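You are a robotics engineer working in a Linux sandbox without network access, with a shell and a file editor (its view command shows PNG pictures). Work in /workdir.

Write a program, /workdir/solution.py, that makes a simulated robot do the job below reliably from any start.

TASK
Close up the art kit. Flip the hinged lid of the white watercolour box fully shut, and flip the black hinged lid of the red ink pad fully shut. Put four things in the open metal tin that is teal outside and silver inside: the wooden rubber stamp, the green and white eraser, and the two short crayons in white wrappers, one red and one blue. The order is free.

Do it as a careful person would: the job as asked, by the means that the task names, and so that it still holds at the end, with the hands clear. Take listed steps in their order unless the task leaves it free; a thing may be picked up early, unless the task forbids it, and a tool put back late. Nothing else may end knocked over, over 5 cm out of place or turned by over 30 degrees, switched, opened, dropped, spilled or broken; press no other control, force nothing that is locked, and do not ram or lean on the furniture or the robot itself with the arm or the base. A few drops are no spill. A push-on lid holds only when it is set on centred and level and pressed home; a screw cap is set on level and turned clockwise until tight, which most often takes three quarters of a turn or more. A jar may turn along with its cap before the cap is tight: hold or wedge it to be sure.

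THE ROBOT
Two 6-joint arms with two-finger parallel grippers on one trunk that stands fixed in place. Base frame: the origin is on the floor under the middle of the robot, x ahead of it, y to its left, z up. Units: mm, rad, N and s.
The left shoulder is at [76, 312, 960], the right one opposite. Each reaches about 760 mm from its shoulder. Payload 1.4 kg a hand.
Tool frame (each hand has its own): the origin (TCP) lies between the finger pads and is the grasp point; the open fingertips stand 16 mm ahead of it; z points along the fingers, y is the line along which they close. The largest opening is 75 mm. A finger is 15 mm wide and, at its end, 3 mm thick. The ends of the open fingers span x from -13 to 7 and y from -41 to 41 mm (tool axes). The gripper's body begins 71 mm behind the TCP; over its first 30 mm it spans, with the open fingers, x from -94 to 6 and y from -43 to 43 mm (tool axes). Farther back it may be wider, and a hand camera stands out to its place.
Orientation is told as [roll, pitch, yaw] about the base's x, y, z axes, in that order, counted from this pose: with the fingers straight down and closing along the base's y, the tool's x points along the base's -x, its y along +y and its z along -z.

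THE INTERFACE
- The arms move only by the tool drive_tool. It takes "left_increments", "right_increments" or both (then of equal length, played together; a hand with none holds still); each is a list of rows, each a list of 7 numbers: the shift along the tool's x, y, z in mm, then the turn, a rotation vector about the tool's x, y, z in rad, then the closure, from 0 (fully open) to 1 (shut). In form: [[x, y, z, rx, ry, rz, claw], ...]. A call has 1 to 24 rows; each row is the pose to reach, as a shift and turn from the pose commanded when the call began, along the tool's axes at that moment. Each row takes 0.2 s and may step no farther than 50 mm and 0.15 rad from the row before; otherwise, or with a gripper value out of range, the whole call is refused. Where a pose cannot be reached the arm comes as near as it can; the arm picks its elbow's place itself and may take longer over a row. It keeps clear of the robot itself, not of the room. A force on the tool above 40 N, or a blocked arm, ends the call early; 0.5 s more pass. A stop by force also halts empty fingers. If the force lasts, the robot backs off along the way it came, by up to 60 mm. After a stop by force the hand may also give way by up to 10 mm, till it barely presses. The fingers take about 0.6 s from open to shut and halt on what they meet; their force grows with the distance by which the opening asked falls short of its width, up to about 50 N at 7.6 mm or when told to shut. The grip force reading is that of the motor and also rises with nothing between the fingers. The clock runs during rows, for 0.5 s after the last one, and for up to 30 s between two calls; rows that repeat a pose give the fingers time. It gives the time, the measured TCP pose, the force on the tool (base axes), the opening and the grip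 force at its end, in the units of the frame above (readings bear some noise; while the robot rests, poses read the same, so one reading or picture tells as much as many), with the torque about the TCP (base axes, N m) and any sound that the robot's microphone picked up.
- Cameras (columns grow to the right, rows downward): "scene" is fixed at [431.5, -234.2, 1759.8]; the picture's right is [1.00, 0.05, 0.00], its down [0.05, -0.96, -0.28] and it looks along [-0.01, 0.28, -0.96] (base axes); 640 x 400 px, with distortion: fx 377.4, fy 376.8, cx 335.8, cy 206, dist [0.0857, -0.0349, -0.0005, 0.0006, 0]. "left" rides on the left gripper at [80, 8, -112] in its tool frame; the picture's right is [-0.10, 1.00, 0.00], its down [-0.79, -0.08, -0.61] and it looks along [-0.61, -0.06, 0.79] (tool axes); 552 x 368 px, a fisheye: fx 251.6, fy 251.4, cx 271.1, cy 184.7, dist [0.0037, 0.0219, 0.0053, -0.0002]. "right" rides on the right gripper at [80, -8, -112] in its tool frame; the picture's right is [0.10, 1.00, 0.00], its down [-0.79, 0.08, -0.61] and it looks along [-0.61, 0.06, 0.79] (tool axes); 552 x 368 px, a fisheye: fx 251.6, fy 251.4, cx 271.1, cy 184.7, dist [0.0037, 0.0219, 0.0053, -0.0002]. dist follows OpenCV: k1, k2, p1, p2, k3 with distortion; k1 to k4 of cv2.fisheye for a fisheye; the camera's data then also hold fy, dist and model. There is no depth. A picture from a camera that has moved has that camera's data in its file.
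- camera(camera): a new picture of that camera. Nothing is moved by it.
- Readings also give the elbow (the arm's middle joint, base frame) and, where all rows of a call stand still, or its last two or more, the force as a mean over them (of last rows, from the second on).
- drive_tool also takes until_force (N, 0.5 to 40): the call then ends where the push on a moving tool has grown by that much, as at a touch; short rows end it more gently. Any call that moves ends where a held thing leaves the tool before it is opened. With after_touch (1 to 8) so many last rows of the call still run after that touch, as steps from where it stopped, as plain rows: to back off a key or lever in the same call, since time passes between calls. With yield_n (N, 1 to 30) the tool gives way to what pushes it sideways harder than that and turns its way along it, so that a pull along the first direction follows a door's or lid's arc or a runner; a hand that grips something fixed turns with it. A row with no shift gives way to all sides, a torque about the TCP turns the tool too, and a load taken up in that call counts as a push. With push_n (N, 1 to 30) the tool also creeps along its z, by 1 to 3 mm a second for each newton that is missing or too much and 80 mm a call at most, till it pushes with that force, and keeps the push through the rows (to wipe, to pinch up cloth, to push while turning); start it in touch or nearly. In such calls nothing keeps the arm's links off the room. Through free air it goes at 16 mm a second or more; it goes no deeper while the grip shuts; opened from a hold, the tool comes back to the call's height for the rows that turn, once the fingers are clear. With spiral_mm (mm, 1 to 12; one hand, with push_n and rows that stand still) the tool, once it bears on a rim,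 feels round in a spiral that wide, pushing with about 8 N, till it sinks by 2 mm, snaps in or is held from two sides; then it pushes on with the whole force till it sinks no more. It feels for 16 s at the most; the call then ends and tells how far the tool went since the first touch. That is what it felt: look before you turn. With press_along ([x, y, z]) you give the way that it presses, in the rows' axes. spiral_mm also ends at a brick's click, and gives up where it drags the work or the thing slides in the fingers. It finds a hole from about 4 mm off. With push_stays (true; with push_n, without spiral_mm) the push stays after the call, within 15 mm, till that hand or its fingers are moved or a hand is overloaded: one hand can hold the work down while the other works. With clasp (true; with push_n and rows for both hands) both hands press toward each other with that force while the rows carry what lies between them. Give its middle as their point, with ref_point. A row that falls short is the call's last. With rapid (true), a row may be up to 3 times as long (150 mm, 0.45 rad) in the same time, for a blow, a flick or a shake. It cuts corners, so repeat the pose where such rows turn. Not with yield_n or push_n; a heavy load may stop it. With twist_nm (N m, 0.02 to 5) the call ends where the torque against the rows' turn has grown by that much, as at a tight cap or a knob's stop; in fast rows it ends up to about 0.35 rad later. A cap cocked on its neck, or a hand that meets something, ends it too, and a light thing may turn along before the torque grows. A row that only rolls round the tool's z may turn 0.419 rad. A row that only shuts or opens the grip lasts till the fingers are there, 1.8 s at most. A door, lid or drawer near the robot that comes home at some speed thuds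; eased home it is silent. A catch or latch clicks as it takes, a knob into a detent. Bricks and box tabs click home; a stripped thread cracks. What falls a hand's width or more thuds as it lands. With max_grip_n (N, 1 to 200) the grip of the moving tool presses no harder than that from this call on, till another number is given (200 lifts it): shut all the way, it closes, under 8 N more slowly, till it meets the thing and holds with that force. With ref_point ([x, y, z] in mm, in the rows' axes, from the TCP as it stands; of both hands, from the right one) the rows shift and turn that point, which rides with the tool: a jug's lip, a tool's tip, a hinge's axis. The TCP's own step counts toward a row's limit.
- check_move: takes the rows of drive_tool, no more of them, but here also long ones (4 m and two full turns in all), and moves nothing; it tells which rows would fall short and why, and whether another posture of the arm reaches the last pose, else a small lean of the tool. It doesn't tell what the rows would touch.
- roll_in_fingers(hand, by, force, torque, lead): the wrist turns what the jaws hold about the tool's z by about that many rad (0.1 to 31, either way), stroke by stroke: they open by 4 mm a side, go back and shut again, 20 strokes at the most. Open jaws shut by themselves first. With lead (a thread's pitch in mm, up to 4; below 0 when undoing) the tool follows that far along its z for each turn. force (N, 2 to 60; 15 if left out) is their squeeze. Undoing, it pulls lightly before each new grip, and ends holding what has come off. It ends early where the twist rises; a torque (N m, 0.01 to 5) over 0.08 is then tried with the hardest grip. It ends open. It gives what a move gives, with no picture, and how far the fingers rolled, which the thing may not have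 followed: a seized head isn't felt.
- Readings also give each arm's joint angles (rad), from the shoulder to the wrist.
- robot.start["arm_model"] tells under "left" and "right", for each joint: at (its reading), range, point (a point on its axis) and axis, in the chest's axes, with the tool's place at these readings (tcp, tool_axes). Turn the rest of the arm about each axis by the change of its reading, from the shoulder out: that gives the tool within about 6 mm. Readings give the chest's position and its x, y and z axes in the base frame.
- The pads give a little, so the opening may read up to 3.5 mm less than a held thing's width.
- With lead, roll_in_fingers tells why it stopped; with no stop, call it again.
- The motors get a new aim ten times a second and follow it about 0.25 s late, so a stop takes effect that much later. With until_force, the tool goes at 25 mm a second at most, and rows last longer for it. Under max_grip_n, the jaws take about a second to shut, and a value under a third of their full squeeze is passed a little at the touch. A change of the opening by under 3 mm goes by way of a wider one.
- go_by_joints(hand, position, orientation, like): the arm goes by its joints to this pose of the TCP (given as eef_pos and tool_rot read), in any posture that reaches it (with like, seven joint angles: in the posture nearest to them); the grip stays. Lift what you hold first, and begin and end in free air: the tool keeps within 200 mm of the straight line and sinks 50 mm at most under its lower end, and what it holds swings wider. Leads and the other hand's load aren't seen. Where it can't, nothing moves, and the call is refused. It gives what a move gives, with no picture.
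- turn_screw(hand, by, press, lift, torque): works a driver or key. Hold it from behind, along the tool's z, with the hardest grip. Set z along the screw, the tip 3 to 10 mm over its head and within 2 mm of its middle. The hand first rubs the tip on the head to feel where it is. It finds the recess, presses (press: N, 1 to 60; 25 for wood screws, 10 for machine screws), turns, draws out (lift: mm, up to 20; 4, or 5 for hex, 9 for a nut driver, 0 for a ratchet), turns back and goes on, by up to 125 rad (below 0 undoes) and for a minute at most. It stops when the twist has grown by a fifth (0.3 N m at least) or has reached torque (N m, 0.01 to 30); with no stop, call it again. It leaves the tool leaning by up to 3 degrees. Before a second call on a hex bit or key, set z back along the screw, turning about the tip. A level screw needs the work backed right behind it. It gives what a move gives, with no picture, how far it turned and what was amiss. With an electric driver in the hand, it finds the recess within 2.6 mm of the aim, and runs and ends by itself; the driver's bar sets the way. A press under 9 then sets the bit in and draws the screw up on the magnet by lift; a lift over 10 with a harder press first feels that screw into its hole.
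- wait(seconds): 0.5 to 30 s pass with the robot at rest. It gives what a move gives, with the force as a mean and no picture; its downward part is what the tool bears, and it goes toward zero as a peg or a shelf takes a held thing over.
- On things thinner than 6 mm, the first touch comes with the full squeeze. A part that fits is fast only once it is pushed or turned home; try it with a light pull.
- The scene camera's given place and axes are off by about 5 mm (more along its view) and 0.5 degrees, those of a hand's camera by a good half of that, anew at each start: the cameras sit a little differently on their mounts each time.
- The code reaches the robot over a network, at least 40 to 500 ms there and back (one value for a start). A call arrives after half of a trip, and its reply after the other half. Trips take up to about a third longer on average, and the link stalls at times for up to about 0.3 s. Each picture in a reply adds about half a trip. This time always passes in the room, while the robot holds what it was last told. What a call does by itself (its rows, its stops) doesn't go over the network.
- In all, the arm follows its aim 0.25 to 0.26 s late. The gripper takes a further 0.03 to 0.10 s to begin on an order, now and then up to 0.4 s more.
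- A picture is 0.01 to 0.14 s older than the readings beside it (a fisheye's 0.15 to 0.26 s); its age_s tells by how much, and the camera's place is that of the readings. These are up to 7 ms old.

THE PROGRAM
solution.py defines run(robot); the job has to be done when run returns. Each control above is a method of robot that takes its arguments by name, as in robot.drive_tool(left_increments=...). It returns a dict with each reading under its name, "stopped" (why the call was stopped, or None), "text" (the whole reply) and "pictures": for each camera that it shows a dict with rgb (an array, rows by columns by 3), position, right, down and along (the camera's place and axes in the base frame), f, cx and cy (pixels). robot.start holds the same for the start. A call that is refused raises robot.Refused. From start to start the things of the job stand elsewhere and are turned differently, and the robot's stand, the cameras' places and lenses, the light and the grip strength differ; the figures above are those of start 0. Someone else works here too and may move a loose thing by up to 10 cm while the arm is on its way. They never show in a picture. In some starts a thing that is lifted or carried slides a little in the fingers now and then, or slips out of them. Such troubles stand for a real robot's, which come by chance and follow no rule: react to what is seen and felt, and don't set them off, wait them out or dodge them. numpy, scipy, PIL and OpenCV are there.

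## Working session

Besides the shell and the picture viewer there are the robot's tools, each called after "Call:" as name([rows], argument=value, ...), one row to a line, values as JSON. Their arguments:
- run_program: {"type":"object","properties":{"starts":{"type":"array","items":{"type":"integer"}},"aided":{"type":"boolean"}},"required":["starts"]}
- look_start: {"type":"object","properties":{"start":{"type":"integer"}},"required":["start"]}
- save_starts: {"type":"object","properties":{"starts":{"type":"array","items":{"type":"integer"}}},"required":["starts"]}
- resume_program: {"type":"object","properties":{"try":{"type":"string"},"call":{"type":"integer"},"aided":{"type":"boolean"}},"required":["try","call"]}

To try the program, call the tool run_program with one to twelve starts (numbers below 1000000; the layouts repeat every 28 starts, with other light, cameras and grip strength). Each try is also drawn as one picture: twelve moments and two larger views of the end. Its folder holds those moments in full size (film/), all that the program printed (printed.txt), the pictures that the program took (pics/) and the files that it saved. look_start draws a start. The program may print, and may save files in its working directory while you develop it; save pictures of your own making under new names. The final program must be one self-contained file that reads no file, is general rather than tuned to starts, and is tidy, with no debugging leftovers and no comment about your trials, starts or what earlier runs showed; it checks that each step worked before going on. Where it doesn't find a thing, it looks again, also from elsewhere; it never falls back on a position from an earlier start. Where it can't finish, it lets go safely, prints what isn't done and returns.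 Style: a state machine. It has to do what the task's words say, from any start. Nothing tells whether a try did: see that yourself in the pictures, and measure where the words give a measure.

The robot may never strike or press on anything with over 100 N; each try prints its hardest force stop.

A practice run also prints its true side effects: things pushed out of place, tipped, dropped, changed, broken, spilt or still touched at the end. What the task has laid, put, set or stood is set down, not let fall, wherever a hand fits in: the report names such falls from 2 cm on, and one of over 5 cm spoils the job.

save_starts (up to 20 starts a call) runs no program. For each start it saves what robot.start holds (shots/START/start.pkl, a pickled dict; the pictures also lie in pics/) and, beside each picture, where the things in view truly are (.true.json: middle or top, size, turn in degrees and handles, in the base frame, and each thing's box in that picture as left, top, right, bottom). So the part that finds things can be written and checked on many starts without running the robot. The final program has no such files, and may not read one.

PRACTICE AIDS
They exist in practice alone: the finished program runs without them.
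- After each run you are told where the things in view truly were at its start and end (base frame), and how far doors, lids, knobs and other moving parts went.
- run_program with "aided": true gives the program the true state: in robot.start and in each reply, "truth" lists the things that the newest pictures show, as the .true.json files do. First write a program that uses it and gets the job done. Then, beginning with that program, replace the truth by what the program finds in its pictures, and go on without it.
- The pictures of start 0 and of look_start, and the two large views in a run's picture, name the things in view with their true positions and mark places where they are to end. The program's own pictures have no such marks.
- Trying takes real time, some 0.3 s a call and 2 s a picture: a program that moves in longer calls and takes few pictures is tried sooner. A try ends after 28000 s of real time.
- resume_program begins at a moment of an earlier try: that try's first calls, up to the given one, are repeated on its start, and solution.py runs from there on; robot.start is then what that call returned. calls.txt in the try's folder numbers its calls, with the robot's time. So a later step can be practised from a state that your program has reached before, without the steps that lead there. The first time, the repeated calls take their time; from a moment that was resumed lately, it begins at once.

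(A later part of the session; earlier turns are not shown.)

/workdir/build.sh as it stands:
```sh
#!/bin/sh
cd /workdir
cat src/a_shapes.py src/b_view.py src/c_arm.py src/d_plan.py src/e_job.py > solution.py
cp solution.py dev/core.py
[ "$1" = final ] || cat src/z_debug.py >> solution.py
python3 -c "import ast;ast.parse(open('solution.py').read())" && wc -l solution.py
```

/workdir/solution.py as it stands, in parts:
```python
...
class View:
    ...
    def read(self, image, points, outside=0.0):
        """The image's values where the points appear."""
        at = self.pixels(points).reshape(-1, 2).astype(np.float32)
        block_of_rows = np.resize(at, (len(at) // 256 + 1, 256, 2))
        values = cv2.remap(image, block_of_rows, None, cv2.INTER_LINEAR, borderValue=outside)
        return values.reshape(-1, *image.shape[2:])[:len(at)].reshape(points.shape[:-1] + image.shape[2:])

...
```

Call:
run_program(starts=[331,333,335,337], aided=true)

```text
start 331: the program ran to its end; ended at 296 s after 158 calls; force stops 0; side effects: crayon was dropped, not set down; crayon was let fall 7 cm into its place; picture: runs/035_start331/film.png
truly, at the start (base frame, mm): paint box lid middle [579.0, 320.0, 792.0], turned to 95.0 degrees (shut 0.0, open 180.0); ink pad lid middle [580.0, -208.0, 793.0], turned to 100.1 degrees (shut 0.0, open 180.0); rubber stamp middle [468.0, 281.0, 784.0], turned 75.0 degrees; tin top [508.0, 44.0, 754.0], turned -14.0 degrees; eraser middle [479.0, -273.0, 756.0], turned 146.0 degrees; crayon middle [422.0, 432.0, 754.0], turned -178.0 degrees; crayon middle [499.0, -115.0, 754.0], turned 5.0 degrees; pencil tin middle [508.0, 44.0, 778.0], turned -14.0 degrees; ink pad middle [580.0, -256.0, 756.0], turned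 0.0 degrees; box of watercolours middle [536.0, 320.0, 756.0], turned -90.0 degrees; tangerine pencil middle [676.0, -246.0, 754.0], turned -88.0 degrees; mulberry pencil middle [666.0, 78.0, 754.0], turned -91.0 degrees
truly, at the end (base frame, mm): paint box lid middle [539.0, 320.0, 764.0], turned to -0.0 degrees (shut 0.0, open 180.0); ink pad lid middle [581.0, -259.0, 764.0], turned to -0.0 degrees (shut 0.0, open 180.0); rubber stamp middle [450.0, 104.0, 788.0], turned 50.0 degrees; tin top [508.0, 44.0, 754.0], turned -14.0 degrees; eraser middle [440.0, 14.0, 760.0], turned -104.0 degrees; crayon middle [492.0, 111.0, 758.0], turned 118.0 degrees; crayon middle [489.0, 20.0, 758.0], turned 98.0 degrees
truly, parts that move: paint box lid turns from 0 (shut) to 180 (open) degrees: 95 at the start, -0 to 95 on the way, -0 at the end; ink pad lid turns from 0 (shut) to 180 (open) degrees: 100.1 at the start, -0 to 100.1 on the way, -0 at the end; swatch book cover turns from 0 (shut) to 185 (open) degrees: -0 at the start, -0 to -0 on the way, -0 at the end

start 333: the program ran to its end; ended at 444 s after 197 calls; force stops 0; side effects: crayon was dropped, not set down; crayon was let fall 7 cm into its place; picture: runs/035_start333/film.png
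truly, at the start (base frame, mm): paint box lid middle [579.0, 270.0, 792.0], turned to 95.0 degrees (shut 0.0, open 180.0); ink pad lid middle [580.0, -258.0, 793.0], turned to 100.1 degrees (shut 0.0, open 180.0); rubber stamp middle [410.0, 214.0, 784.0], turned 131.0 degrees; tin top [514.0, 21.0, 754.0], turned 77.0 degrees; eraser middle [469.0, -294.0, 756.0], turned 20.0 degrees; crayon middle [424.0, 446.0, 754.0], turned 21.0 degrees; crayon middle [394.0, -249.0, 754.0], turned 112.0 degrees; pencil tin middle [514.0, 21.0, 778.0], turned 77.0 degrees; box of watercolours middle [536.0, 270.0, 756.0], turned -90.0 degrees
truly, at the end (base frame, mm): paint box lid middle [538.0, 270.0, 764.0], turned to -0.0 degrees (shut 0.0, open 180.0); ink pad lid middle [581.0, -308.0, 764.0], turned to -0.0 degrees (shut 0.0, open 180.0); rubber stamp middle [472.0, 29.0, 788.0], turned 168.0 degrees; tin top [514.0, 21.0, 754.0], turned 77.0 degrees; eraser middle [471.0, -30.0, 760.0], turned 32.0 degrees; crayon middle [506.0, 60.0, 758.0], turned -28.0 degrees; crayon middle [526.0, -46.0, 758.0], turned -147.0 degrees
truly, parts that move: paint box lid turns from 0 (shut) to 180 (open) degrees: 95 at the start, -0 to 95.1 on the way, -0 at the end; ink pad lid turns from 0 (shut) to 180 (open) degrees: 100.1 at the start, -0 to 100.1 on the way, -0 at the end; binder clip's jaw turns from 0 (shut) to 40 (open) degrees: -0 at the start, -0 to -0 on the way, -0 at the end; swatch book cover turns from 0 (shut) to 185 (open) degrees: -0 at the start, -0 to -0 on the way, -0 at the end

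start 335: the program ran to its end; ended at 459 s after 199 calls; force stops 0; side effects: crayon was dropped, not set down; crayon was let fall 7 cm into its place; picture: runs/035_start335/film.png
truly, at the start (base frame, mm): paint box lid middle [579.0, 270.0, 792.0], turned to 95.0 degrees (shut 0.0, open 180.0); ink pad lid middle [580.0, -258.0, 793.0], turned to 100.1 degrees (shut 0.0, open 180.0); rubber stamp middle [424.0, 151.0, 784.0], turned -112.0 degrees; tin top [502.0, -17.0, 754.0], turned -179.0 degrees; eraser middle [477.0, -164.0, 756.0], turned 32.0 degrees; crayon middle [419.0, 450.0, 754.0], turned 145.0 degrees; crayon middle [403.0, -329.0, 754.0], turned 138.0 degrees; pencil tin middle [502.0, -17.0, 778.0], turned -179.0 degrees; ink pad middle [580.0, -306.0, 756.0], turned 0.0 degrees; box of watercolours middle [536.0, 270.0, 756.0], turned -90.0 degrees; mulberry pencil middle [666.0, 28.0, 754.0], turned -91.0 degrees
truly, at the end (base frame, mm): paint box lid middle [537.0, 270.0, 764.0], turned to -0.0 degrees (shut 0.0, open 180.0); ink pad lid middle [582.0, -309.0, 764.0], turned to -0.0 degrees (shut 0.0, open 180.0); rubber stamp middle [442.0, 26.0, 788.0], turned -133.0 degrees; tin top [502.0, -17.0, 754.0], turned -179.0 degrees; eraser middle [514.0, -60.0, 760.0], turned 1.0 degrees; crayon middle [495.0, 42.0, 758.0], turned 130.0 degrees; crayon middle [440.0, -65.0, 758.0], turned -134.0 degrees
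truly, parts that move: paint box lid turns from 0 (shut) to 180 (open) degrees: 95 at the start, -0 to 95 on the way, -0 at the end; ink pad lid turns from 0 (shut) to 180 (open) degrees: 100.1 at the start, -0 to 100.1 on the way, -0 at the end; swatch book cover turns from 0 (shut) to 185 (open) degrees: -0 at the start, -0 to -0 on the way, -0 at the end

start 337: the program ran to its end; ended at 366 s after 158 calls; force stops 0; side effects: crayon was dropped, not set down; crayon was let fall 8 cm into its place; picture: runs/035_start337/film.png
truly, at the start (base frame, mm): paint box lid middle [579.0, 220.0, 792.0], turned to 95.0 degrees (shut 0.0, open 180.0); ink pad lid middle [580.0, -308.0, 793.0], turned to 100.1 degrees (shut 0.0, open 180.0); rubber stamp middle [392.0, 260.0, 784.0], turned -31.0 degrees; tin top [469.0, -30.0, 754.0], turned 105.0 degrees; eraser middle [487.0, -252.0, 756.0], turned 95.0 degrees; crayon middle [498.0, 401.0, 754.0], turned -68.0 degrees; crayon middle [397.0, -371.0, 754.0], turned -110.0 degrees; pencil tin middle [469.0, -30.0, 778.0], turned 105.0 degrees; box of watercolours middle [536.0, 220.0, 756.0], turned -90.0 degrees; ink pad middle [580.0, -356.0, 756.0], turned 0.0 degrees
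truly, at the end (base frame, mm): paint box lid middle [537.0, 220.0, 764.0], turned to -0.0 degrees (shut 0.0, open 180.0); ink pad lid middle [582.0, -359.0, 764.0], turned to -0.0 degrees (shut 0.0, open 180.0); rubber stamp middle [412.0, 22.0, 788.0], turned -120.0 degrees; tin top [469.0, -30.0, 754.0], turned 105.0 degrees; eraser middle [441.0, -100.0, 760.0], turned -165.0 degrees; crayon middle [541.0, 55.0, 758.0], turned -74.0 degrees; crayon middle [439.0, -52.0, 758.0], turned -165.0 degrees
truly, parts that move: paint box lid turns from 0 (shut) to 180 (open) degrees: 95 at the start, -0 to 95 on the way, -0 at the end; ink pad lid turns from 0 (shut) to 180 (open) degrees: 100.1 at the start, -0 to 100.1 on the way, -0 at the end; binder clip's jaw turns from 0 (shut) to 40 (open) degrees: -0 at the start, -0 to -0 on the way, -0 at the end; swatch book cover turns from 0 (shut) to 185 (open) degrees: -0 at the start, -0 to -0 on the way, -0 at the end
```

```bash
cd /workdir && for r in runs/035*; do echo $r $(grep -c '\] t=.* roll ' $r/printed.txt) rolls; grep -v '^\[\|^ ' $r/printed.txt | cut -c1-90 | tr '\n' ';'; echo; done; echo; grep -l 'slipped' runs/*/printed.txt; for f in $(grep -l 'slipped' runs/*/printed.txt); do grep -B4 -m2 'slipped' $f | grep '^\[\|slipped' | cut -c1-80 | tr '\n' '|'; echo; done; ls runs | wc -l; grep -l 'shut to' runs/*/printed.txt | wc -l
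```

```text
runs/035_start331 0 rolls
stamp: TEST DROP;blue crayon: TEST DROP;eraser: TEST DROP;Both lids are shut and all four things are in the tin.;
runs/035_start333 1 rolls
stamp: TEST DROP;blue crayon: TEST DROP;eraser: TEST DROP;Both lids are shut and all four things are in the tin.;
runs/035_start335 1 rolls
stamp: TEST DROP;blue crayon: TEST DROP;eraser: TEST DROP;Both lids are shut and all four things are in the tin.;
runs/035_start337 0 rolls
stamp: TEST DROP;blue crayon: TEST DROP;eraser: TEST DROP;Both lids are shut and all four things are in the tin.;

92
13
```

```bash
cd /workdir && ./build.sh final && awk 'length>120' solution.py | wc -l && grep -n 'open(\|pickle\|truth\|_LOG\|TEST\|start [0-9]' solution.py; python3 - <<'E'
import ast,re
src=open('solution.py').read();t=ast.parse(src)
names=[n.name for n in ast.walk(t) if isinstance(n,(ast.FunctionDef,ast.ClassDef))]
names+=[x.id for n in t.body if isinstance(n,ast.Assign) for tg in n.targets for x in ast.walk(tg) if isinstance(x,ast.Name)]
names+=[a.asname or a.name for n in t.body if isinstance(n,(ast.Import,ast.ImportFrom)) for a in n.names]
print('used once:',[n for n in set(names) if len(re.findall(r'\b'+n+r'\b',src))<2])
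print([l.strip() for l in src.split('\n') if '#' in l and '---' not in l])
E
sed -n '/def classify/,/def rate/p' solution.py | head -52; cp solution.py dev/final_a.py
```

```text
1345 solution.py
0
used once: []
['# The elbow stays well bent, since a stretched arm follows its commands badly.', '# Kinematics', '# Moving', '# Each joint trails its command by its friction, so the command leads by as much.', '# A stop leaves the commanded pose unknown; a move by joints sets it anew.', '# Looking', '# What is known', '# States']
    def classify(self, table_points, floor_outline=None):
        """Sorts the pixels into colours, taking the bare table as the measure of light and cast.
        The wooden floor that shows past the table's edge counts as background."""
        floor = np.zeros_like(self.clear)
        if floor_outline is not None:
            cv2.fillPoly(floor, [self.pixels(floor_outline).astype(np.int32)], 1)
        seen = table_points[self.read(self.clear, table_points) > 0.99]
        samples = self.read(self.rgb, seen) if len(seen) > 50 else self.rgb[self.clear > 0]
        grey = samples.mean(1)
        level = np.percentile(grey, 35)
        table = samples[np.abs(grey - level) <= 0.35 * level].mean(0) + 1e-3
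        gain = TABLE_TINT / table
        rgb = np.minimum(self.rgb * gain, 255 * gain.min()).astype(np.float32)
        r, g, b = np.moveaxis(rgb, -1, 0)
        high, low = rgb.max(2), rgb.min(2)
        scale, lit = high + 0.5, ramp(high, 0.7, 1.3)
        chroma = lit * (high - low) / scale
        warmth = (g - b) / np.maximum(r - b, 0.1)
        glare = ramp(r / (255 * gain.min()), 0.9, 1.0)
        dark = ramp(high, 2.4, 1.5) * ramp(chroma, 0.35, 0.2)
        silver = ramp(low, 1.4, 2.0) * ramp(chroma, 0.3, 0.18)
        wood = (ramp((r - b) / scale + 0.1 * glare, 0.16, 0.28) * ramp(chroma, 0.75, 0.62)
                * ramp(r, 1.2, 1.9) * ramp(warmth, 0.2, 0.35) * ramp(warmth - glare, 0.9, 0.75))
        brightest, darkest = (spread(low, np.ones((5, 5))) for spread in (cv2.dilate, cv2.erode))
        self.grey, self.whiteness = rgb.mean(2), low
        self.plain = dark * self.clear * (self.grey > 0.4)
        self.colours = {
            "table": np.maximum(dark, floor),
            "silver": silver * (1 - floor),
            "silver or floor": silver,
            "pale": ramp(low, 1.5, 2.6) * ramp(chroma, 0.35, 0.2),
            "vivid": ramp(chroma, 0.2, 0.4),
            "warm": ramp((r - b) / scale, 0.06, 0.16),
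            "red": lit * ramp((r - g - np.abs(g - b)) / scale, 0.08, 0.25),
            "green": lit * ramp((g - np.maximum(r, b)) / np.minimum(scale, 3.5), 0.06, 0.17),
            "blue": lit * ramp((b - np.maximum(r, g)) / scale, 0.06, 0.18),
            "wood": wood * (1 - floor),
            "wood or floor": wood,
            "bright edge": ramp(brightest / (darkest + 0.1), 1.2, 1.5) * ramp(brightest, 1.3, 1.8),
            "black": 0.5 * ramp(chroma, 0.4, 0.2) + 0.5 * ramp(rgb.mean(2), 0.9, 0.55),
        }
        for name, share in list(self.colours.items()):
            for key, value in ((name, share), ("not " + name, 1 - share)):
                self.colours[key] = np.where(self.clear > 0, value, UNKNOWN).astype(np.float32)
        self.colours["wood or red"] = np.maximum(self.colours["wood"], self.colours["red"])

    def rate(self, shape, poses):
```

Call:
run_program(starts=[1000,1001,1002,1003,1004,1005,1006,1007,1008,1009,1010,1011])

```text
start 1000: the program ran to its end; ended at 256 s after 128 calls; force stops 0; side effects: none; picture: runs/036_start1000/film.png
truly, at the start (base frame, mm): paint box lid middle [629.0, 270.0, 792.0], turned to 95.0 degrees (shut 0.0, open 180.0); ink pad lid middle [630.0, -258.0, 793.0], turned to 100.1 degrees (shut 0.0, open 180.0); rubber stamp middle [512.0, 185.0, 784.0], turned -123.0 degrees; tin top [521.0, -33.0, 754.0], turned 1.0 degrees; eraser middle [532.0, -191.0, 756.0], turned 27.0 degrees; crayon middle [469.0, 414.0, 754.0], turned 177.0 degrees; crayon middle [456.0, -330.0, 754.0], turned -163.0 degrees; pencil tin middle [521.0, -33.0, 778.0], turned 1.0 degrees; ink pad middle [630.0, -306.0, 756.0], turned 0.0 degrees; box of watercolours middle [586.0, 270.0, 756.0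], turned -90.0 degrees; tangerine pencil middle [726.0, -296.0, 754.0], turned -88.0 degrees
truly, at the end (base frame, mm): paint box lid middle [588.0, 270.0, 764.0], turned to -0.0 degrees (shut 0.0, open 180.0); ink pad lid middle [635.0, -312.0, 764.0], turned to -0.0 degrees (shut 0.0, open 180.0); rubber stamp middle [463.0, 6.0, 788.0], turned -156.0 degrees; tin top [521.0, -33.0, 754.0], turned 1.0 degrees; eraser middle [534.0, -64.0, 760.0], turned 24.0 degrees; crayon middle [475.0, -76.0, 758.0], turned 137.0 degrees; crayon middle [531.0, -6.0, 758.0], turned -156.0 degrees
truly, parts that move: paint box lid turns from 0 (shut) to 180 (open) degrees: 95 at the start, -0 to 95 on the way, -0 at the end; ink pad lid turns from 0 (shut) to 180 (open) degrees: 100.1 at the start, -0 to 100.1 on the way, -0 at the end; swatch book cover turns from 0 (shut) to 185 (open) degrees: -0 at the start, -0 to -0 on the way, -0 at the end
Both lids are shut and all four things are in the tin.

start 1001: the program ran to its end; ended at 265 s after 132 calls; force stops 0; side effects: none; picture: runs/036_start1001/film.png
truly, at the start (base frame, mm): paint box lid middle [579.0, 220.0, 792.0], turned to 95.0 degrees (shut 0.0, open 180.0); ink pad lid middle [580.0, -308.0, 793.0], turned to 100.1 degrees (shut 0.0, open 180.0); rubber stamp middle [450.0, 241.0, 784.0], turned 42.0 degrees; tin top [501.0, -23.0, 754.0], turned -4.0 degrees; eraser middle [545.0, -168.0, 756.0], turned 178.0 degrees; crayon middle [417.0, 377.0, 754.0], turned 93.0 degrees; crayon middle [498.0, -267.0, 754.0], turned 78.0 degrees; pencil tin middle [501.0, -23.0, 778.0], turned -4.0 degrees; box of watercolours middle [536.0, 220.0, 756.0], turned -90.0 degrees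; ink pad middle [580.0, -356.0, 756.0], turned 0.0 degrees; mulberry pencil middle [666.0, -22.0, 754.0], turned -91.0 degrees
truly, at the end (base frame, mm): paint box lid middle [537.0, 220.0, 764.0], turned to -0.0 degrees (shut 0.0, open 180.0); ink pad lid middle [581.0, -359.0, 764.0], turned to -0.0 degrees (shut 0.0, open 180.0); rubber stamp middle [443.0, 27.0, 788.0], turned -3.0 degrees; tin top [501.0, -23.0, 754.0], turned -4.0 degrees; eraser middle [496.0, -37.0, 760.0], turned -162.0 degrees; crayon middle [436.0, -48.0, 758.0], turned -73.0 degrees; crayon middle [543.0, -71.0, 758.0], turned -4.0 degrees
truly, parts that move: paint box lid turns from 0 (shut) to 180 (open) degrees: 95 at the start, -0 to 95 on the way, -0 at the end; ink pad lid turns from 0 (shut) to 180 (open) degrees: 100.1 at the start, -0 to 100.1 on the way, -0 at the end; swatch book cover turns from 0 (shut) to 185 (open) degrees: -0 at the start, -0 to -0 on the way, -0 at the end
Both lids are shut and all four things are in the tin.

start 1002: the program ran to its end; ended at 265 s after 137 calls; force stops 0; side effects: none; picture: runs/036_start1002/film.png
truly, at the start (base frame, mm): paint box lid middle [579.0, 320.0, 792.0], turned to 95.0 degrees (shut 0.0, open 180.0); ink pad lid middle [580.0, -208.0, 793.0], turned to 100.1 degrees (shut 0.0, open 180.0); rubber stamp middle [443.0, 212.0, 784.0], turned -30.0 degrees; tin top [482.0, 31.0, 754.0], turned 86.0 degrees; eraser middle [537.0, -137.0, 756.0], turned -95.0 degrees; crayon middle [435.0, 297.0, 754.0], turned 179.0 degrees; crayon middle [438.0, -272.0, 754.0], turned 85.0 degrees; pencil tin middle [482.0, 31.0, 778.0], turned 86.0 degrees; ink pad middle [580.0, -256.0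, 756.0], turned 0.0 degrees; box of watercolours middle [536.0, 320.0, 756.0], turned -90.0 degrees; tangerine pencil middle [676.0, -246.0, 754.0], turned -88.0 degrees; mulberry pencil middle [666.0, 78.0, 754.0], turned -91.0 degrees
truly, at the end (base frame, mm): paint box lid middle [536.0, 320.0, 764.0], turned to -0.0 degrees (shut 0.0, open 180.0); ink pad lid middle [582.0, -259.0, 764.0], turned to -0.0 degrees (shut 0.0, open 180.0); rubber stamp middle [444.0, 97.0, 788.0], turned -48.0 degrees; tin top [482.0, 31.0, 754.0], turned 86.0 degrees; eraser middle [512.0, -26.0, 760.0], turned 39.0 degrees; crayon middle [430.0, 24.0, 758.0], turned 131.0 degrees; crayon middle [481.0, 33.0, 758.0], turned -26.0 degrees; box of watercolours middle [536.0, 320.0, 756.0], turned -90.0 degrees
truly, parts that move: paint box lid turns from 0 (shut) to 180 (open) degrees: 95 at the start, -0 to 95 on the way, -0 at the end; ink pad lid turns from 0 (shut) to 180 (open) degrees: 100.1 at the start, -0 to 100.1 on the way, -0 at the end; swatch book cover turns from 0 (shut) to 185 (open) degrees: -0 at the start, -0 to -0 on the way, -0 at the end
Both lids are shut and all four things are in the tin.

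start 1003: the program ran to its end; ended at 256 s after 129 calls; force stops 0; side effects: none; picture: runs/036_start1003/film.png
truly, at the start (base frame, mm): paint box lid middle [579.0, 320.0, 792.0], turned to 95.0 degrees (shut 0.0, open 180.0); ink pad lid middle [580.0, -208.0, 793.0], turned to 100.1 degrees (shut 0.0, open 180.0); rubber stamp middle [468.0, 281.0, 784.0], turned 75.0 degrees; tin top [508.0, 44.0, 754.0], turned -14.0 degrees; eraser middle [479.0, -273.0, 756.0], turned 146.0 degrees; crayon middle [422.0, 432.0, 754.0], turned -178.0 degrees; crayon middle [499.0, -115.0, 754.0], turned 5.0 degrees; pencil tin middle [508.0, 44.0, 778.0], turned -14.0 degrees; ink pad middle [580.0, -256.0, 756.0], turned 0.0 degrees; box of watercolours middle [536.0, 320.0, 756.0], turned -90.0 degrees; mulberry pencil middle [666.0, 78.0, 754.0], turned -91.0 degrees; tangerine pencil middle [676.0, -246.0, 754.0], turned -88.0 degrees
truly, at the end (base frame, mm): paint box lid middle [539.0, 320.0, 764.0], turned to -0.0 degrees (shut 0.0, open 180.0); ink pad lid middle [582.0, -260.0, 764.0], turned to -0.0 degrees (shut 0.0, open 180.0); rubber stamp middle [447.0, 103.0, 788.0], turned 50.0 degrees; tin top [508.0, 44.0, 754.0], turned -14.0 degrees; eraser middle [500.0, 1.0, 760.0], turned -81.0 degrees; crayon middle [440.0, 32.0, 758.0], turned 121.0 degrees; crayon middle [549.0, -4.0, 758.0], turned 77.0 degrees; box of watercolours middle [539.0, 320.0, 756.0], turned -90.0 degrees
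truly, parts that move: paint box lid turns from 0 (shut) to 180 (open) degrees: 95 at the start, -0 to 95 on the way, -0 at the end; ink pad lid turns from 0 (shut) to 180 (open) degrees: 100.1 at the start, -0 to 100.1 on the way, -0 at the end; swatch book cover turns from 0 (shut) to 185 (open) degrees: -0 at the start, -0 to -0 on the way, -0 at the end
Both lids are shut and all four things are in the tin.

start 1004: the program ran to its end; ended at 257 s after 128 calls; force stops 0; side effects: none; picture: runs/036_start1004/film.png
truly, at the start (base frame, mm): paint box lid middle [579.0, 270.0, 792.0], turned to 95.0 degrees (shut 0.0, open 180.0); ink pad lid middle [580.0, -258.0, 793.0], turned to 100.1 degrees (shut 0.0, open 180.0); rubber stamp middle [403.0, 339.0, 784.0], turned 5.0 degrees; tin top [498.0, -48.0, 754.0], turned -1.0 degrees; eraser middle [588.0, -222.0, 756.0], turned 127.0 degrees; crayon middle [425.0, 415.0, 754.0], turned -164.0 degrees; crayon middle [381.0, -249.0, 754.0], turned -83.0 degrees; pencil tin middle [498.0, -48.0, 778.0], turned -1.0 degrees; box of watercolours middle [536.0, 270.0, 756.0], turned -90.0 degrees; ink pad middle [580.0, -306.0, 756.0], turned 0.0 degrees; mulberry pencil middle [666.0, 28.0, 754.0], turned -91.0 degrees
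truly, at the end (base frame, mm): paint box lid middle [536.0, 270.0, 764.0], turned to -0.0 degrees (shut 0.0, open 180.0); ink pad lid middle [581.0, -309.0, 764.0], turned to -0.0 degrees (shut 0.0, open 180.0); rubber stamp middle [441.0, -5.0, 788.0], turned -46.0 degrees; tin top [498.0, -48.0, 754.0], turned -1.0 degrees; eraser middle [510.0, -75.0, 760.0], turned -157.0 degrees; crayon middle [433.0, -77.0, 758.0], turned 134.0 degrees; crayon middle [536.0, -23.0, 758.0], turned 113.0 degrees
truly, parts that move: paint box lid turns from 0 (shut) to 180 (open) degrees: 95 at the start, -0 to 95 on the way, -0 at the end; ink pad lid turns from 0 (shut) to 180 (open) degrees: 100.1 at the start, -0 to 100.1 on the way, -0 at the end; swatch book cover turns from 0 (shut) to 185 (open) degrees: -0 at the start, -0 to -0 on the way, -0 at the end
Both lids are shut and all four things are in the tin.

start 1005: the program ran to its end; ended at 286 s after 129 calls; force stops 0; side effects: none; picture: runs/036_start1005/film.png
truly, at the start (base frame, mm): paint box lid middle [579.0, 270.0, 792.0], turned to 95.0 degrees (shut 0.0, open 180.0); ink pad lid middle [580.0, -258.0, 793.0], turned to 100.1 degrees (shut 0.0, open 180.0); rubber stamp middle [410.0, 214.0, 784.0], turned 131.0 degrees; tin top [514.0, 21.0, 754.0], turned 77.0 degrees; eraser middle [469.0, -294.0, 756.0], turned 20.0 degrees; crayon middle [424.0, 446.0, 754.0], turned 21.0 degrees; crayon middle [394.0, -249.0, 754.0], turned 112.0 degrees; pencil tin middle [514.0, 21.0, 778.0], turned 77.0 degrees; ink pad middle [580.0, -306.0, 756.0], turned 0.0 degrees; box of watercolours middle [536.0, 270.0, 756.0], turned -90.0 degrees
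truly, at the end (base frame, mm): paint box lid middle [540.0, 269.0, 764.0], turned to -0.0 degrees (shut 0.0, open 180.0); ink pad lid middle [581.0, -309.0, 764.0], turned to -0.0 degrees (shut 0.0, open 180.0); rubber stamp middle [485.0, 86.0, 788.0], turned 102.0 degrees; tin top [514.0, 21.0, 754.0], turned 77.0 degrees; eraser middle [528.0, -45.0, 760.0], turned 32.0 degrees; crayon middle [456.0, -1.0, 758.0], turned -57.0 degrees; crayon middle [531.0, 17.0, 758.0], turned -35.0 degrees
truly, parts that move: paint box lid turns from 0 (shut) to 180 (open) degrees: 95 at the start, -0 to 95 on the way, -0 at the end; ink pad lid turns from 0 (shut) to 180 (open) degrees: 100.1 at the start, -0 to 100.1 on the way, -0 at the end; swatch book cover turns from 0 (shut) to 185 (open) degrees: -0 at the start, -0 to -0 on the way, -0 at the end
Both lids are shut and all four things are in the tin.

start 1006: the program ran to its end; ended at 278 s after 143 calls; force stops 0; side effects: none; picture: runs/036_start1006/film.png
truly, at the start (base frame, mm): paint box lid middle [579.0, 220.0, 792.0], turned to 95.0 degrees (shut 0.0, open 180.0); ink pad lid middle [580.0, -308.0, 793.0], turned to 100.1 degrees (shut 0.0, open 180.0); rubber stamp middle [403.0, 91.0, 784.0], turned -126.0 degrees; tin top [503.0, -74.0, 754.0], turned 94.0 degrees; eraser middle [457.0, -325.0, 756.0], turned 3.0 degrees; crayon middle [454.0, 200.0, 754.0], turned 123.0 degrees; crayon middle [440.0, -233.0, 754.0], turned -162.0 degrees; pencil tin middle [503.0, -74.0, 778.0], turned 94.0 degrees; box of watercolours middle [536.0, 220.0, 756.0], turned -90.0 degrees; ink pad middle [580.0, -356.0, 756.0], turned 0.0 degrees
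truly, at the end (base frame, mm): paint box lid middle [536.0, 220.0, 764.0], turned to -0.0 degrees (shut 0.0, open 180.0); ink pad lid middle [582.0, -360.0, 764.0], turned to -0.0 degrees (shut 0.0, open 180.0); rubber stamp middle [452.0, -22.0, 788.0], turned -130.0 degrees; tin top [503.0, -76.0, 754.0], turned 94.0 degrees; eraser middle [516.0, -76.0, 760.0], turned 27.0 degrees; crayon middle [467.0, -108.0, 758.0], turned 138.0 degrees; crayon middle [524.0, 1.0, 758.0], turned 161.0 degrees
truly, parts that move: paint box lid turns from 0 (shut) to 180 (open) degrees: 95 at the start, -0 to 95 on the way, -0 at the end; ink pad lid turns from 0 (shut) to 180 (open) degrees: 100.1 at the start, -0 to 100.1 on the way, -0 at the end; swatch book cover turns from 0 (shut) to 185 (open) degrees: -0 at the start, -0 to -0 on the way, -0 at the end
eraser: the fingers shut to 0 mm
Both lids are shut and all four things are in the tin.

start 1007: the program ran to its end; ended at 256 s after 127 calls; force stops 0; side effects: none; picture: runs/036_start1007/film.png
truly, at the start (base frame, mm): paint box lid middle [579.0, 270.0, 792.0], turned to 95.0 degrees (shut 0.0, open 180.0); ink pad lid middle [580.0, -258.0, 793.0], turned to 100.1 degrees (shut 0.0, open 180.0); rubber stamp middle [424.0, 151.0, 784.0], turned -112.0 degrees; tin top [502.0, -17.0, 754.0], turned -179.0 degrees; eraser middle [477.0, -164.0, 756.0], turned 32.0 degrees; crayon middle [419.0, 450.0, 754.0], turned 145.0 degrees; crayon middle [403.0, -329.0, 754.0], turned 138.0 degrees; pencil tin middle [502.0, -17.0, 778.0], turned -179.0 degrees; ink pad middle [580.0, -306.0, 756.0], turned 0.0 degrees; box of watercolours middle [536.0, 270.0, 756.0], turned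 -90.0 degrees; mulberry pencil middle [666.0, 28.0, 754.0], turned -91.0 degrees
truly, at the end (base frame, mm): paint box lid middle [537.0, 270.0, 764.0], turned to -0.0 degrees (shut 0.0, open 180.0); ink pad lid middle [581.0, -308.0, 764.0], turned to -0.0 degrees (shut 0.0, open 180.0); rubber stamp middle [442.0, 26.0, 788.0], turned -134.0 degrees; tin top [502.0, -17.0, 754.0], turned -179.0 degrees; eraser middle [488.0, -18.0, 760.0], turned 45.0 degrees; crayon middle [439.0, -47.0, 758.0], turned 137.0 degrees; crayon middle [516.0, -64.0, 758.0], turned -134.0 degrees
truly, parts that move: paint box lid turns from 0 (shut) to 180 (open) degrees: 95 at the start, -0 to 95 on the way, -0 at the end; ink pad lid turns from 0 (shut) to 180 (open) degrees: 100.1 at the start, -0 to 100.1 on the way, -0 at the end; binder clip's jaw turns from 0 (shut) to 40 (open) degrees: -0 at the start, -0 to -0 on the way, -0 at the end; swatch book cover turns from 0 (shut) to 185 (open) degrees: -0 at the start, -0 to -0 on the way, -0 at the end
Both lids are shut and all four things are in the tin.

start 1008: the program ran to its end; ended at 260 s after 139 calls; force stops 0; side effects: none; picture: runs/036_start1008/film.png
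truly, at the start (base frame, mm): paint box lid middle [579.0, 320.0, 792.0], turned to 95.0 degrees (shut 0.0, open 180.0); ink pad lid middle [580.0, -208.0, 793.0], turned to 100.1 degrees (shut 0.0, open 180.0); rubber stamp middle [401.0, 211.0, 784.0], turned -70.0 degrees; tin top [471.0, 34.0, 754.0], turned 85.0 degrees; eraser middle [587.0, -163.0, 756.0], turned 82.0 degrees; crayon middle [464.0, 340.0, 754.0], turned -74.0 degrees; crayon middle [417.0, -234.0, 754.0], turned 51.0 degrees; pencil tin middle [471.0, 34.0, 778.0], turned 85.0 degrees; ink pad middle [580.0, -256.0, 756.0], turned 0.0 degrees; box of watercolours middle [536.0, 320.0, 756.0], turned -90.0 degrees; mulberry pencil middle [666.0, 78.0, 754.0], turned -91.0 degrees; tangerine pencil middle [676.0, -246.0, 754.0], turned -88.0 degrees
truly, at the end (base frame, mm): paint box lid middle [536.0, 320.0, 764.0], turned to -0.0 degrees (shut 0.0, open 180.0); ink pad lid middle [584.0, -258.0, 764.0], turned to -0.0 degrees (shut 0.0, open 180.0); rubber stamp middle [432.0, 95.0, 788.0], turned -95.0 degrees; tin top [471.0, 34.0, 754.0], turned 85.0 degrees; eraser middle [490.0, 33.0, 760.0], turned 40.0 degrees; crayon middle [435.0, 7.0, 758.0], turned -50.0 degrees; crayon middle [512.0, -16.0, 758.0], turned 62.0 degrees
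truly, parts that move: paint box lid turns from 0 (shut) to 180 (open) degrees: 95 at the start, -0 to 95 on the way, -0 at the end; ink pad lid turns from 0 (shut) to 180 (open) degrees: 100.1 at the start, -0 to 100.1 on the way, -0 at the end; swatch book cover turns from 0 (shut) to 185 (open) degrees: -0 at the start, -0 to -0 on the way, -0 at the end
Both lids are shut and all four things are in the tin.

start 1009: the program ran to its end; ended at 237 s after 125 calls; force stops 0; side effects: none; picture: runs/036_start1009/film.png
truly, at the start (base frame, mm): paint box lid middle [579.0, 220.0, 792.0], turned to 95.0 degrees (shut 0.0, open 180.0); ink pad lid middle [580.0, -308.0, 793.0], turned to 100.1 degrees (shut 0.0, open 180.0); rubber stamp middle [392.0, 260.0, 784.0], turned -31.0 degrees; tin top [469.0, -30.0, 754.0], turned 105.0 degrees; eraser middle [487.0, -252.0, 756.0], turned 95.0 degrees; crayon middle [498.0, 401.0, 754.0], turned -68.0 degrees; crayon middle [397.0, -371.0, 754.0], turned -110.0 degrees; pencil tin middle [469.0, -30.0, 778.0], turned 105.0 degrees; box of watercolours middle [536.0, 220.0, 756.0], turned -90.0 degrees; ink pad middle [580.0, -356.0, 756.0], turned 0.0 degrees
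truly, at the end (base frame, mm): paint box lid middle [537.0, 220.0, 764.0], turned to -0.0 degrees (shut 0.0, open 180.0); ink pad lid middle [583.0, -360.0, 764.0], turned to -0.0 degrees (shut 0.0, open 180.0); rubber stamp middle [414.0, 18.0, 788.0], turned -94.0 degrees; tin top [469.0, -30.0, 754.0], turned 105.0 degrees; eraser middle [442.0, -102.0, 760.0], turned -165.0 degrees; crayon middle [479.0, 35.0, 758.0], turned -30.0 degrees; crayon middle [456.0, -52.0, 758.0], turned -143.0 degrees
truly, parts that move: paint box lid turns from 0 (shut) to 180 (open) degrees: 95 at the start, -0 to 95 on the way, -0 at the end; ink pad lid turns from 0 (shut) to 180 (open) degrees: 100.1 at the start, -0 to 100.1 on the way, -0 at the end; binder clip's jaw turns from 0 (shut) to 40 (open) degrees: -0 at the start, -0 to -0 on the way, -0 at the end; swatch book cover turns from 0 (shut) to 185 (open) degrees: -0 at the start, -0 to -0 on the way, -0 at the end
Both lids are shut and all four things are in the tin.

start 1010: the program ran to its end; ended at 271 s after 138 calls; force stops 0; side effects: none; picture: runs/036_start1010/film.png
truly, at the start (base frame, mm): paint box lid middle [579.0, 270.0, 792.0], turned to 95.0 degrees (shut 0.0, open 180.0); ink pad lid middle [580.0, -258.0, 793.0], turned to 100.1 degrees (shut 0.0, open 180.0); rubber stamp middle [456.0, 227.0, 784.0], turned 43.0 degrees; tin top [462.0, 50.0, 754.0], turned -96.0 degrees; eraser middle [508.0, -216.0, 756.0], turned -38.0 degrees; crayon middle [430.0, 363.0, 754.0], turned 137.0 degrees; crayon middle [383.0, -142.0, 754.0], turned -75.0 degrees; pencil tin middle [462.0, 50.0, 778.0], turned -96.0 degrees; ink pad middle [580.0, -306.0, 756.0],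 turned 0.0 degrees; box of watercolours middle [536.0, 270.0, 756.0], turned -90.0 degrees; mulberry pencil middle [666.0, 28.0, 754.0], turned -91.0 degrees
truly, at the end (base frame, mm): paint box lid middle [536.0, 270.0, 764.0], turned to -0.0 degrees (shut 0.0, open 180.0); ink pad lid middle [582.0, -309.0, 764.0], turned to -0.0 degrees (shut 0.0, open 180.0); rubber stamp middle [423.0, 111.0, 788.0], turned -6.0 degrees; tin top [462.0, 50.0, 754.0], turned -96.0 degrees; eraser middle [486.0, -13.0, 760.0], turned 38.0 degrees; crayon middle [407.0, 32.0, 758.0], turned 129.0 degrees; crayon middle [495.0, 45.0, 758.0], turned 151.0 degrees
truly, parts that move: paint box lid turns from 0 (shut) to 180 (open) degrees: 95 at the start, -0 to 95 on the way, -0 at the end; ink pad lid turns from 0 (shut) to 180 (open) degrees: 100.1 at the start, -0 to 100.1 on the way, -0 at the end; swatch book cover turns from 0 (shut) to 185 (open) degrees: -0 at the start, -0 to -0 on the way, -0 at the end
Both lids are shut and all four things are in the tin.

start 1011: the program ran to its end; ended at 284 s after 125 calls; force stops 0; side effects: none; picture: runs/036_start1011/film.png
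truly, at the start (base frame, mm): paint box lid middle [579.0, 270.0, 792.0], turned to 95.0 degrees (shut 0.0, open 180.0); ink pad lid middle [580.0, -258.0, 793.0], turned to 100.1 degrees (shut 0.0, open 180.0); rubber stamp middle [415.0, 174.0, 784.0], turned -33.0 degrees; tin top [502.0, -20.0, 754.0], turned 6.0 degrees; eraser middle [545.0, -238.0, 756.0], turned 17.0 degrees; crayon middle [438.0, 406.0, 754.0], turned -143.0 degrees; crayon middle [464.0, -274.0, 754.0], turned 125.0 degrees; pencil tin middle [502.0, -20.0, 778.0], turned 6.0 degrees; box of watercolours middle [536.0, 270.0, 756.0], turned -90.0 degrees; ink pad middle [580.0, -306.0, 756.0], turned 0.0 degrees
truly, at the end (base frame, mm): paint box lid middle [536.0, 270.0, 764.0], turned to -0.0 degrees (shut 0.0, open 180.0); ink pad lid middle [582.0, -310.0, 764.0], turned to -0.0 degrees (shut 0.0, open 180.0); rubber stamp middle [439.0, 20.0, 788.0], turned -62.0 degrees; tin top [502.0, -20.0, 754.0], turned 6.0 degrees; eraser middle [519.0, -64.0, 760.0], turned 27.0 degrees; crayon middle [439.0, -56.0, 758.0], turned 141.0 degrees; crayon middle [497.0, -19.0, 758.0], turned -174.0 degrees
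truly, parts that move: paint box lid turns from 0 (shut) to 180 (open) degrees: 95 at the start, -0 to 95 on the way, -0 at the end; ink pad lid turns from 0 (shut) to 180 (open) degrees: 100.1 at the start, -0 to 100.1 on the way, -0 at the end; swatch book cover turns from 0 (shut) to 185 (open) degrees: -0 at the start, -0 to -0 on the way, -0 at the end
Both lids are shut and all four things are in the tin.
```

View /workdir/runs/036_start1006/film.png

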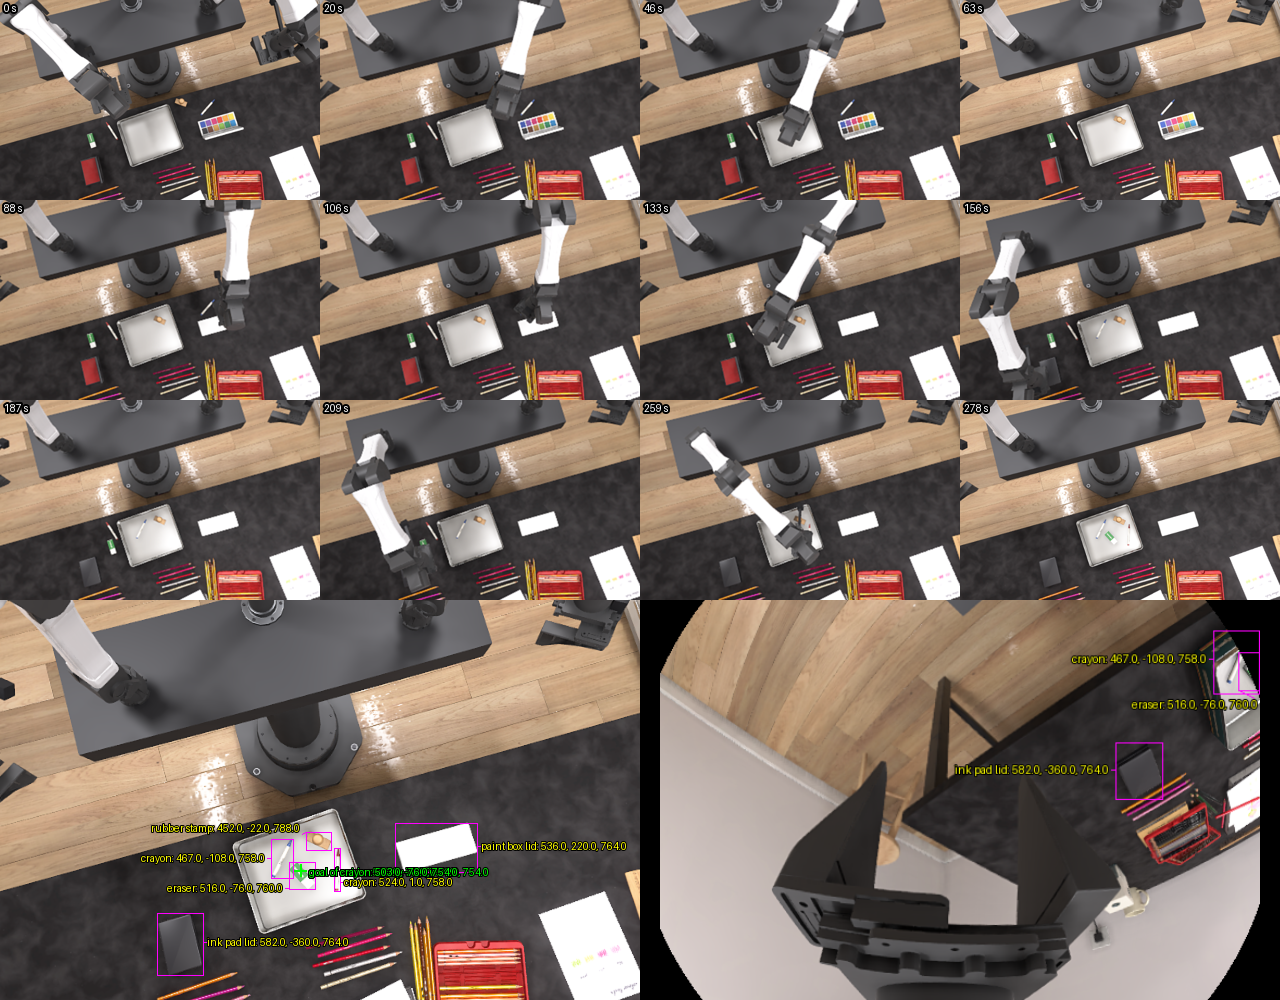

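```bash
cd /workdir; cmp solution.py dev/final_a.py && echo same; ls runs/036_start1006/pics | grep png | tr '\n' ' '; grep -n 'camera' runs/036_start1006/calls.txt | cut -c1-60 | tail -22
```

```text
same
000_left.png 000_right.png 000_scene.png 004_scene.png 007_left.png 009_left.png 018_left.png 031_left.png 035_scene.png 038_left.png 049_left.png 053_scene.png 057_left.png 059_left.png 070_left.png 080_left.png 084_scene.png 086_right.png 098_right.png 102_scene.png 104_right.png 106_right.png 115_scene.png 117_right.png 119_right.png 130_right.png 141_right.png 143_scene.png 145_right.png 147_right.png 157_right.png 168_right.png 172_scene.png 41:41 91.8 s camera
44:44 100.8 s camera
46:46 103.9 s camera
54:54 119.4 s camera
63:63 131.6 s camera
66:66 138.3 s camera
68:68 143.8 s camera
78:78 160.9 s camera
81:81 166.1 s camera
83:83 170.8 s camera
85:85 174.0 s camera
92:92 187.3 s camera
94:94 193.0 s camera
96:96 196.3 s camera
105:105 212.2 s camera
115:115 226.7 s camera
117:117 231.6 s camera
119:119 237.4 s camera
121:121 240.3 s camera
130:130 256.2 s camera
140:140 271.4 s camera
143:143 277.9 s camera
```

```bash
cd /workdir && python3 - <<'E'
import cv2,numpy as np
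d='runs/036_start1006/pics/'
ims=[cv2.resize(cv2.imread(d+n)[200:400,100:400],None,fx=1.3,fy=1.3) if 'scene' in n else cv2.resize(cv2.imread(d+n),(390,260)) for n in('102_scene.png','106_right.png','115_scene.png')]
cv2.imwrite('dev/m1.png',np.hstack(ims))
E
```

```text
(no output)
```

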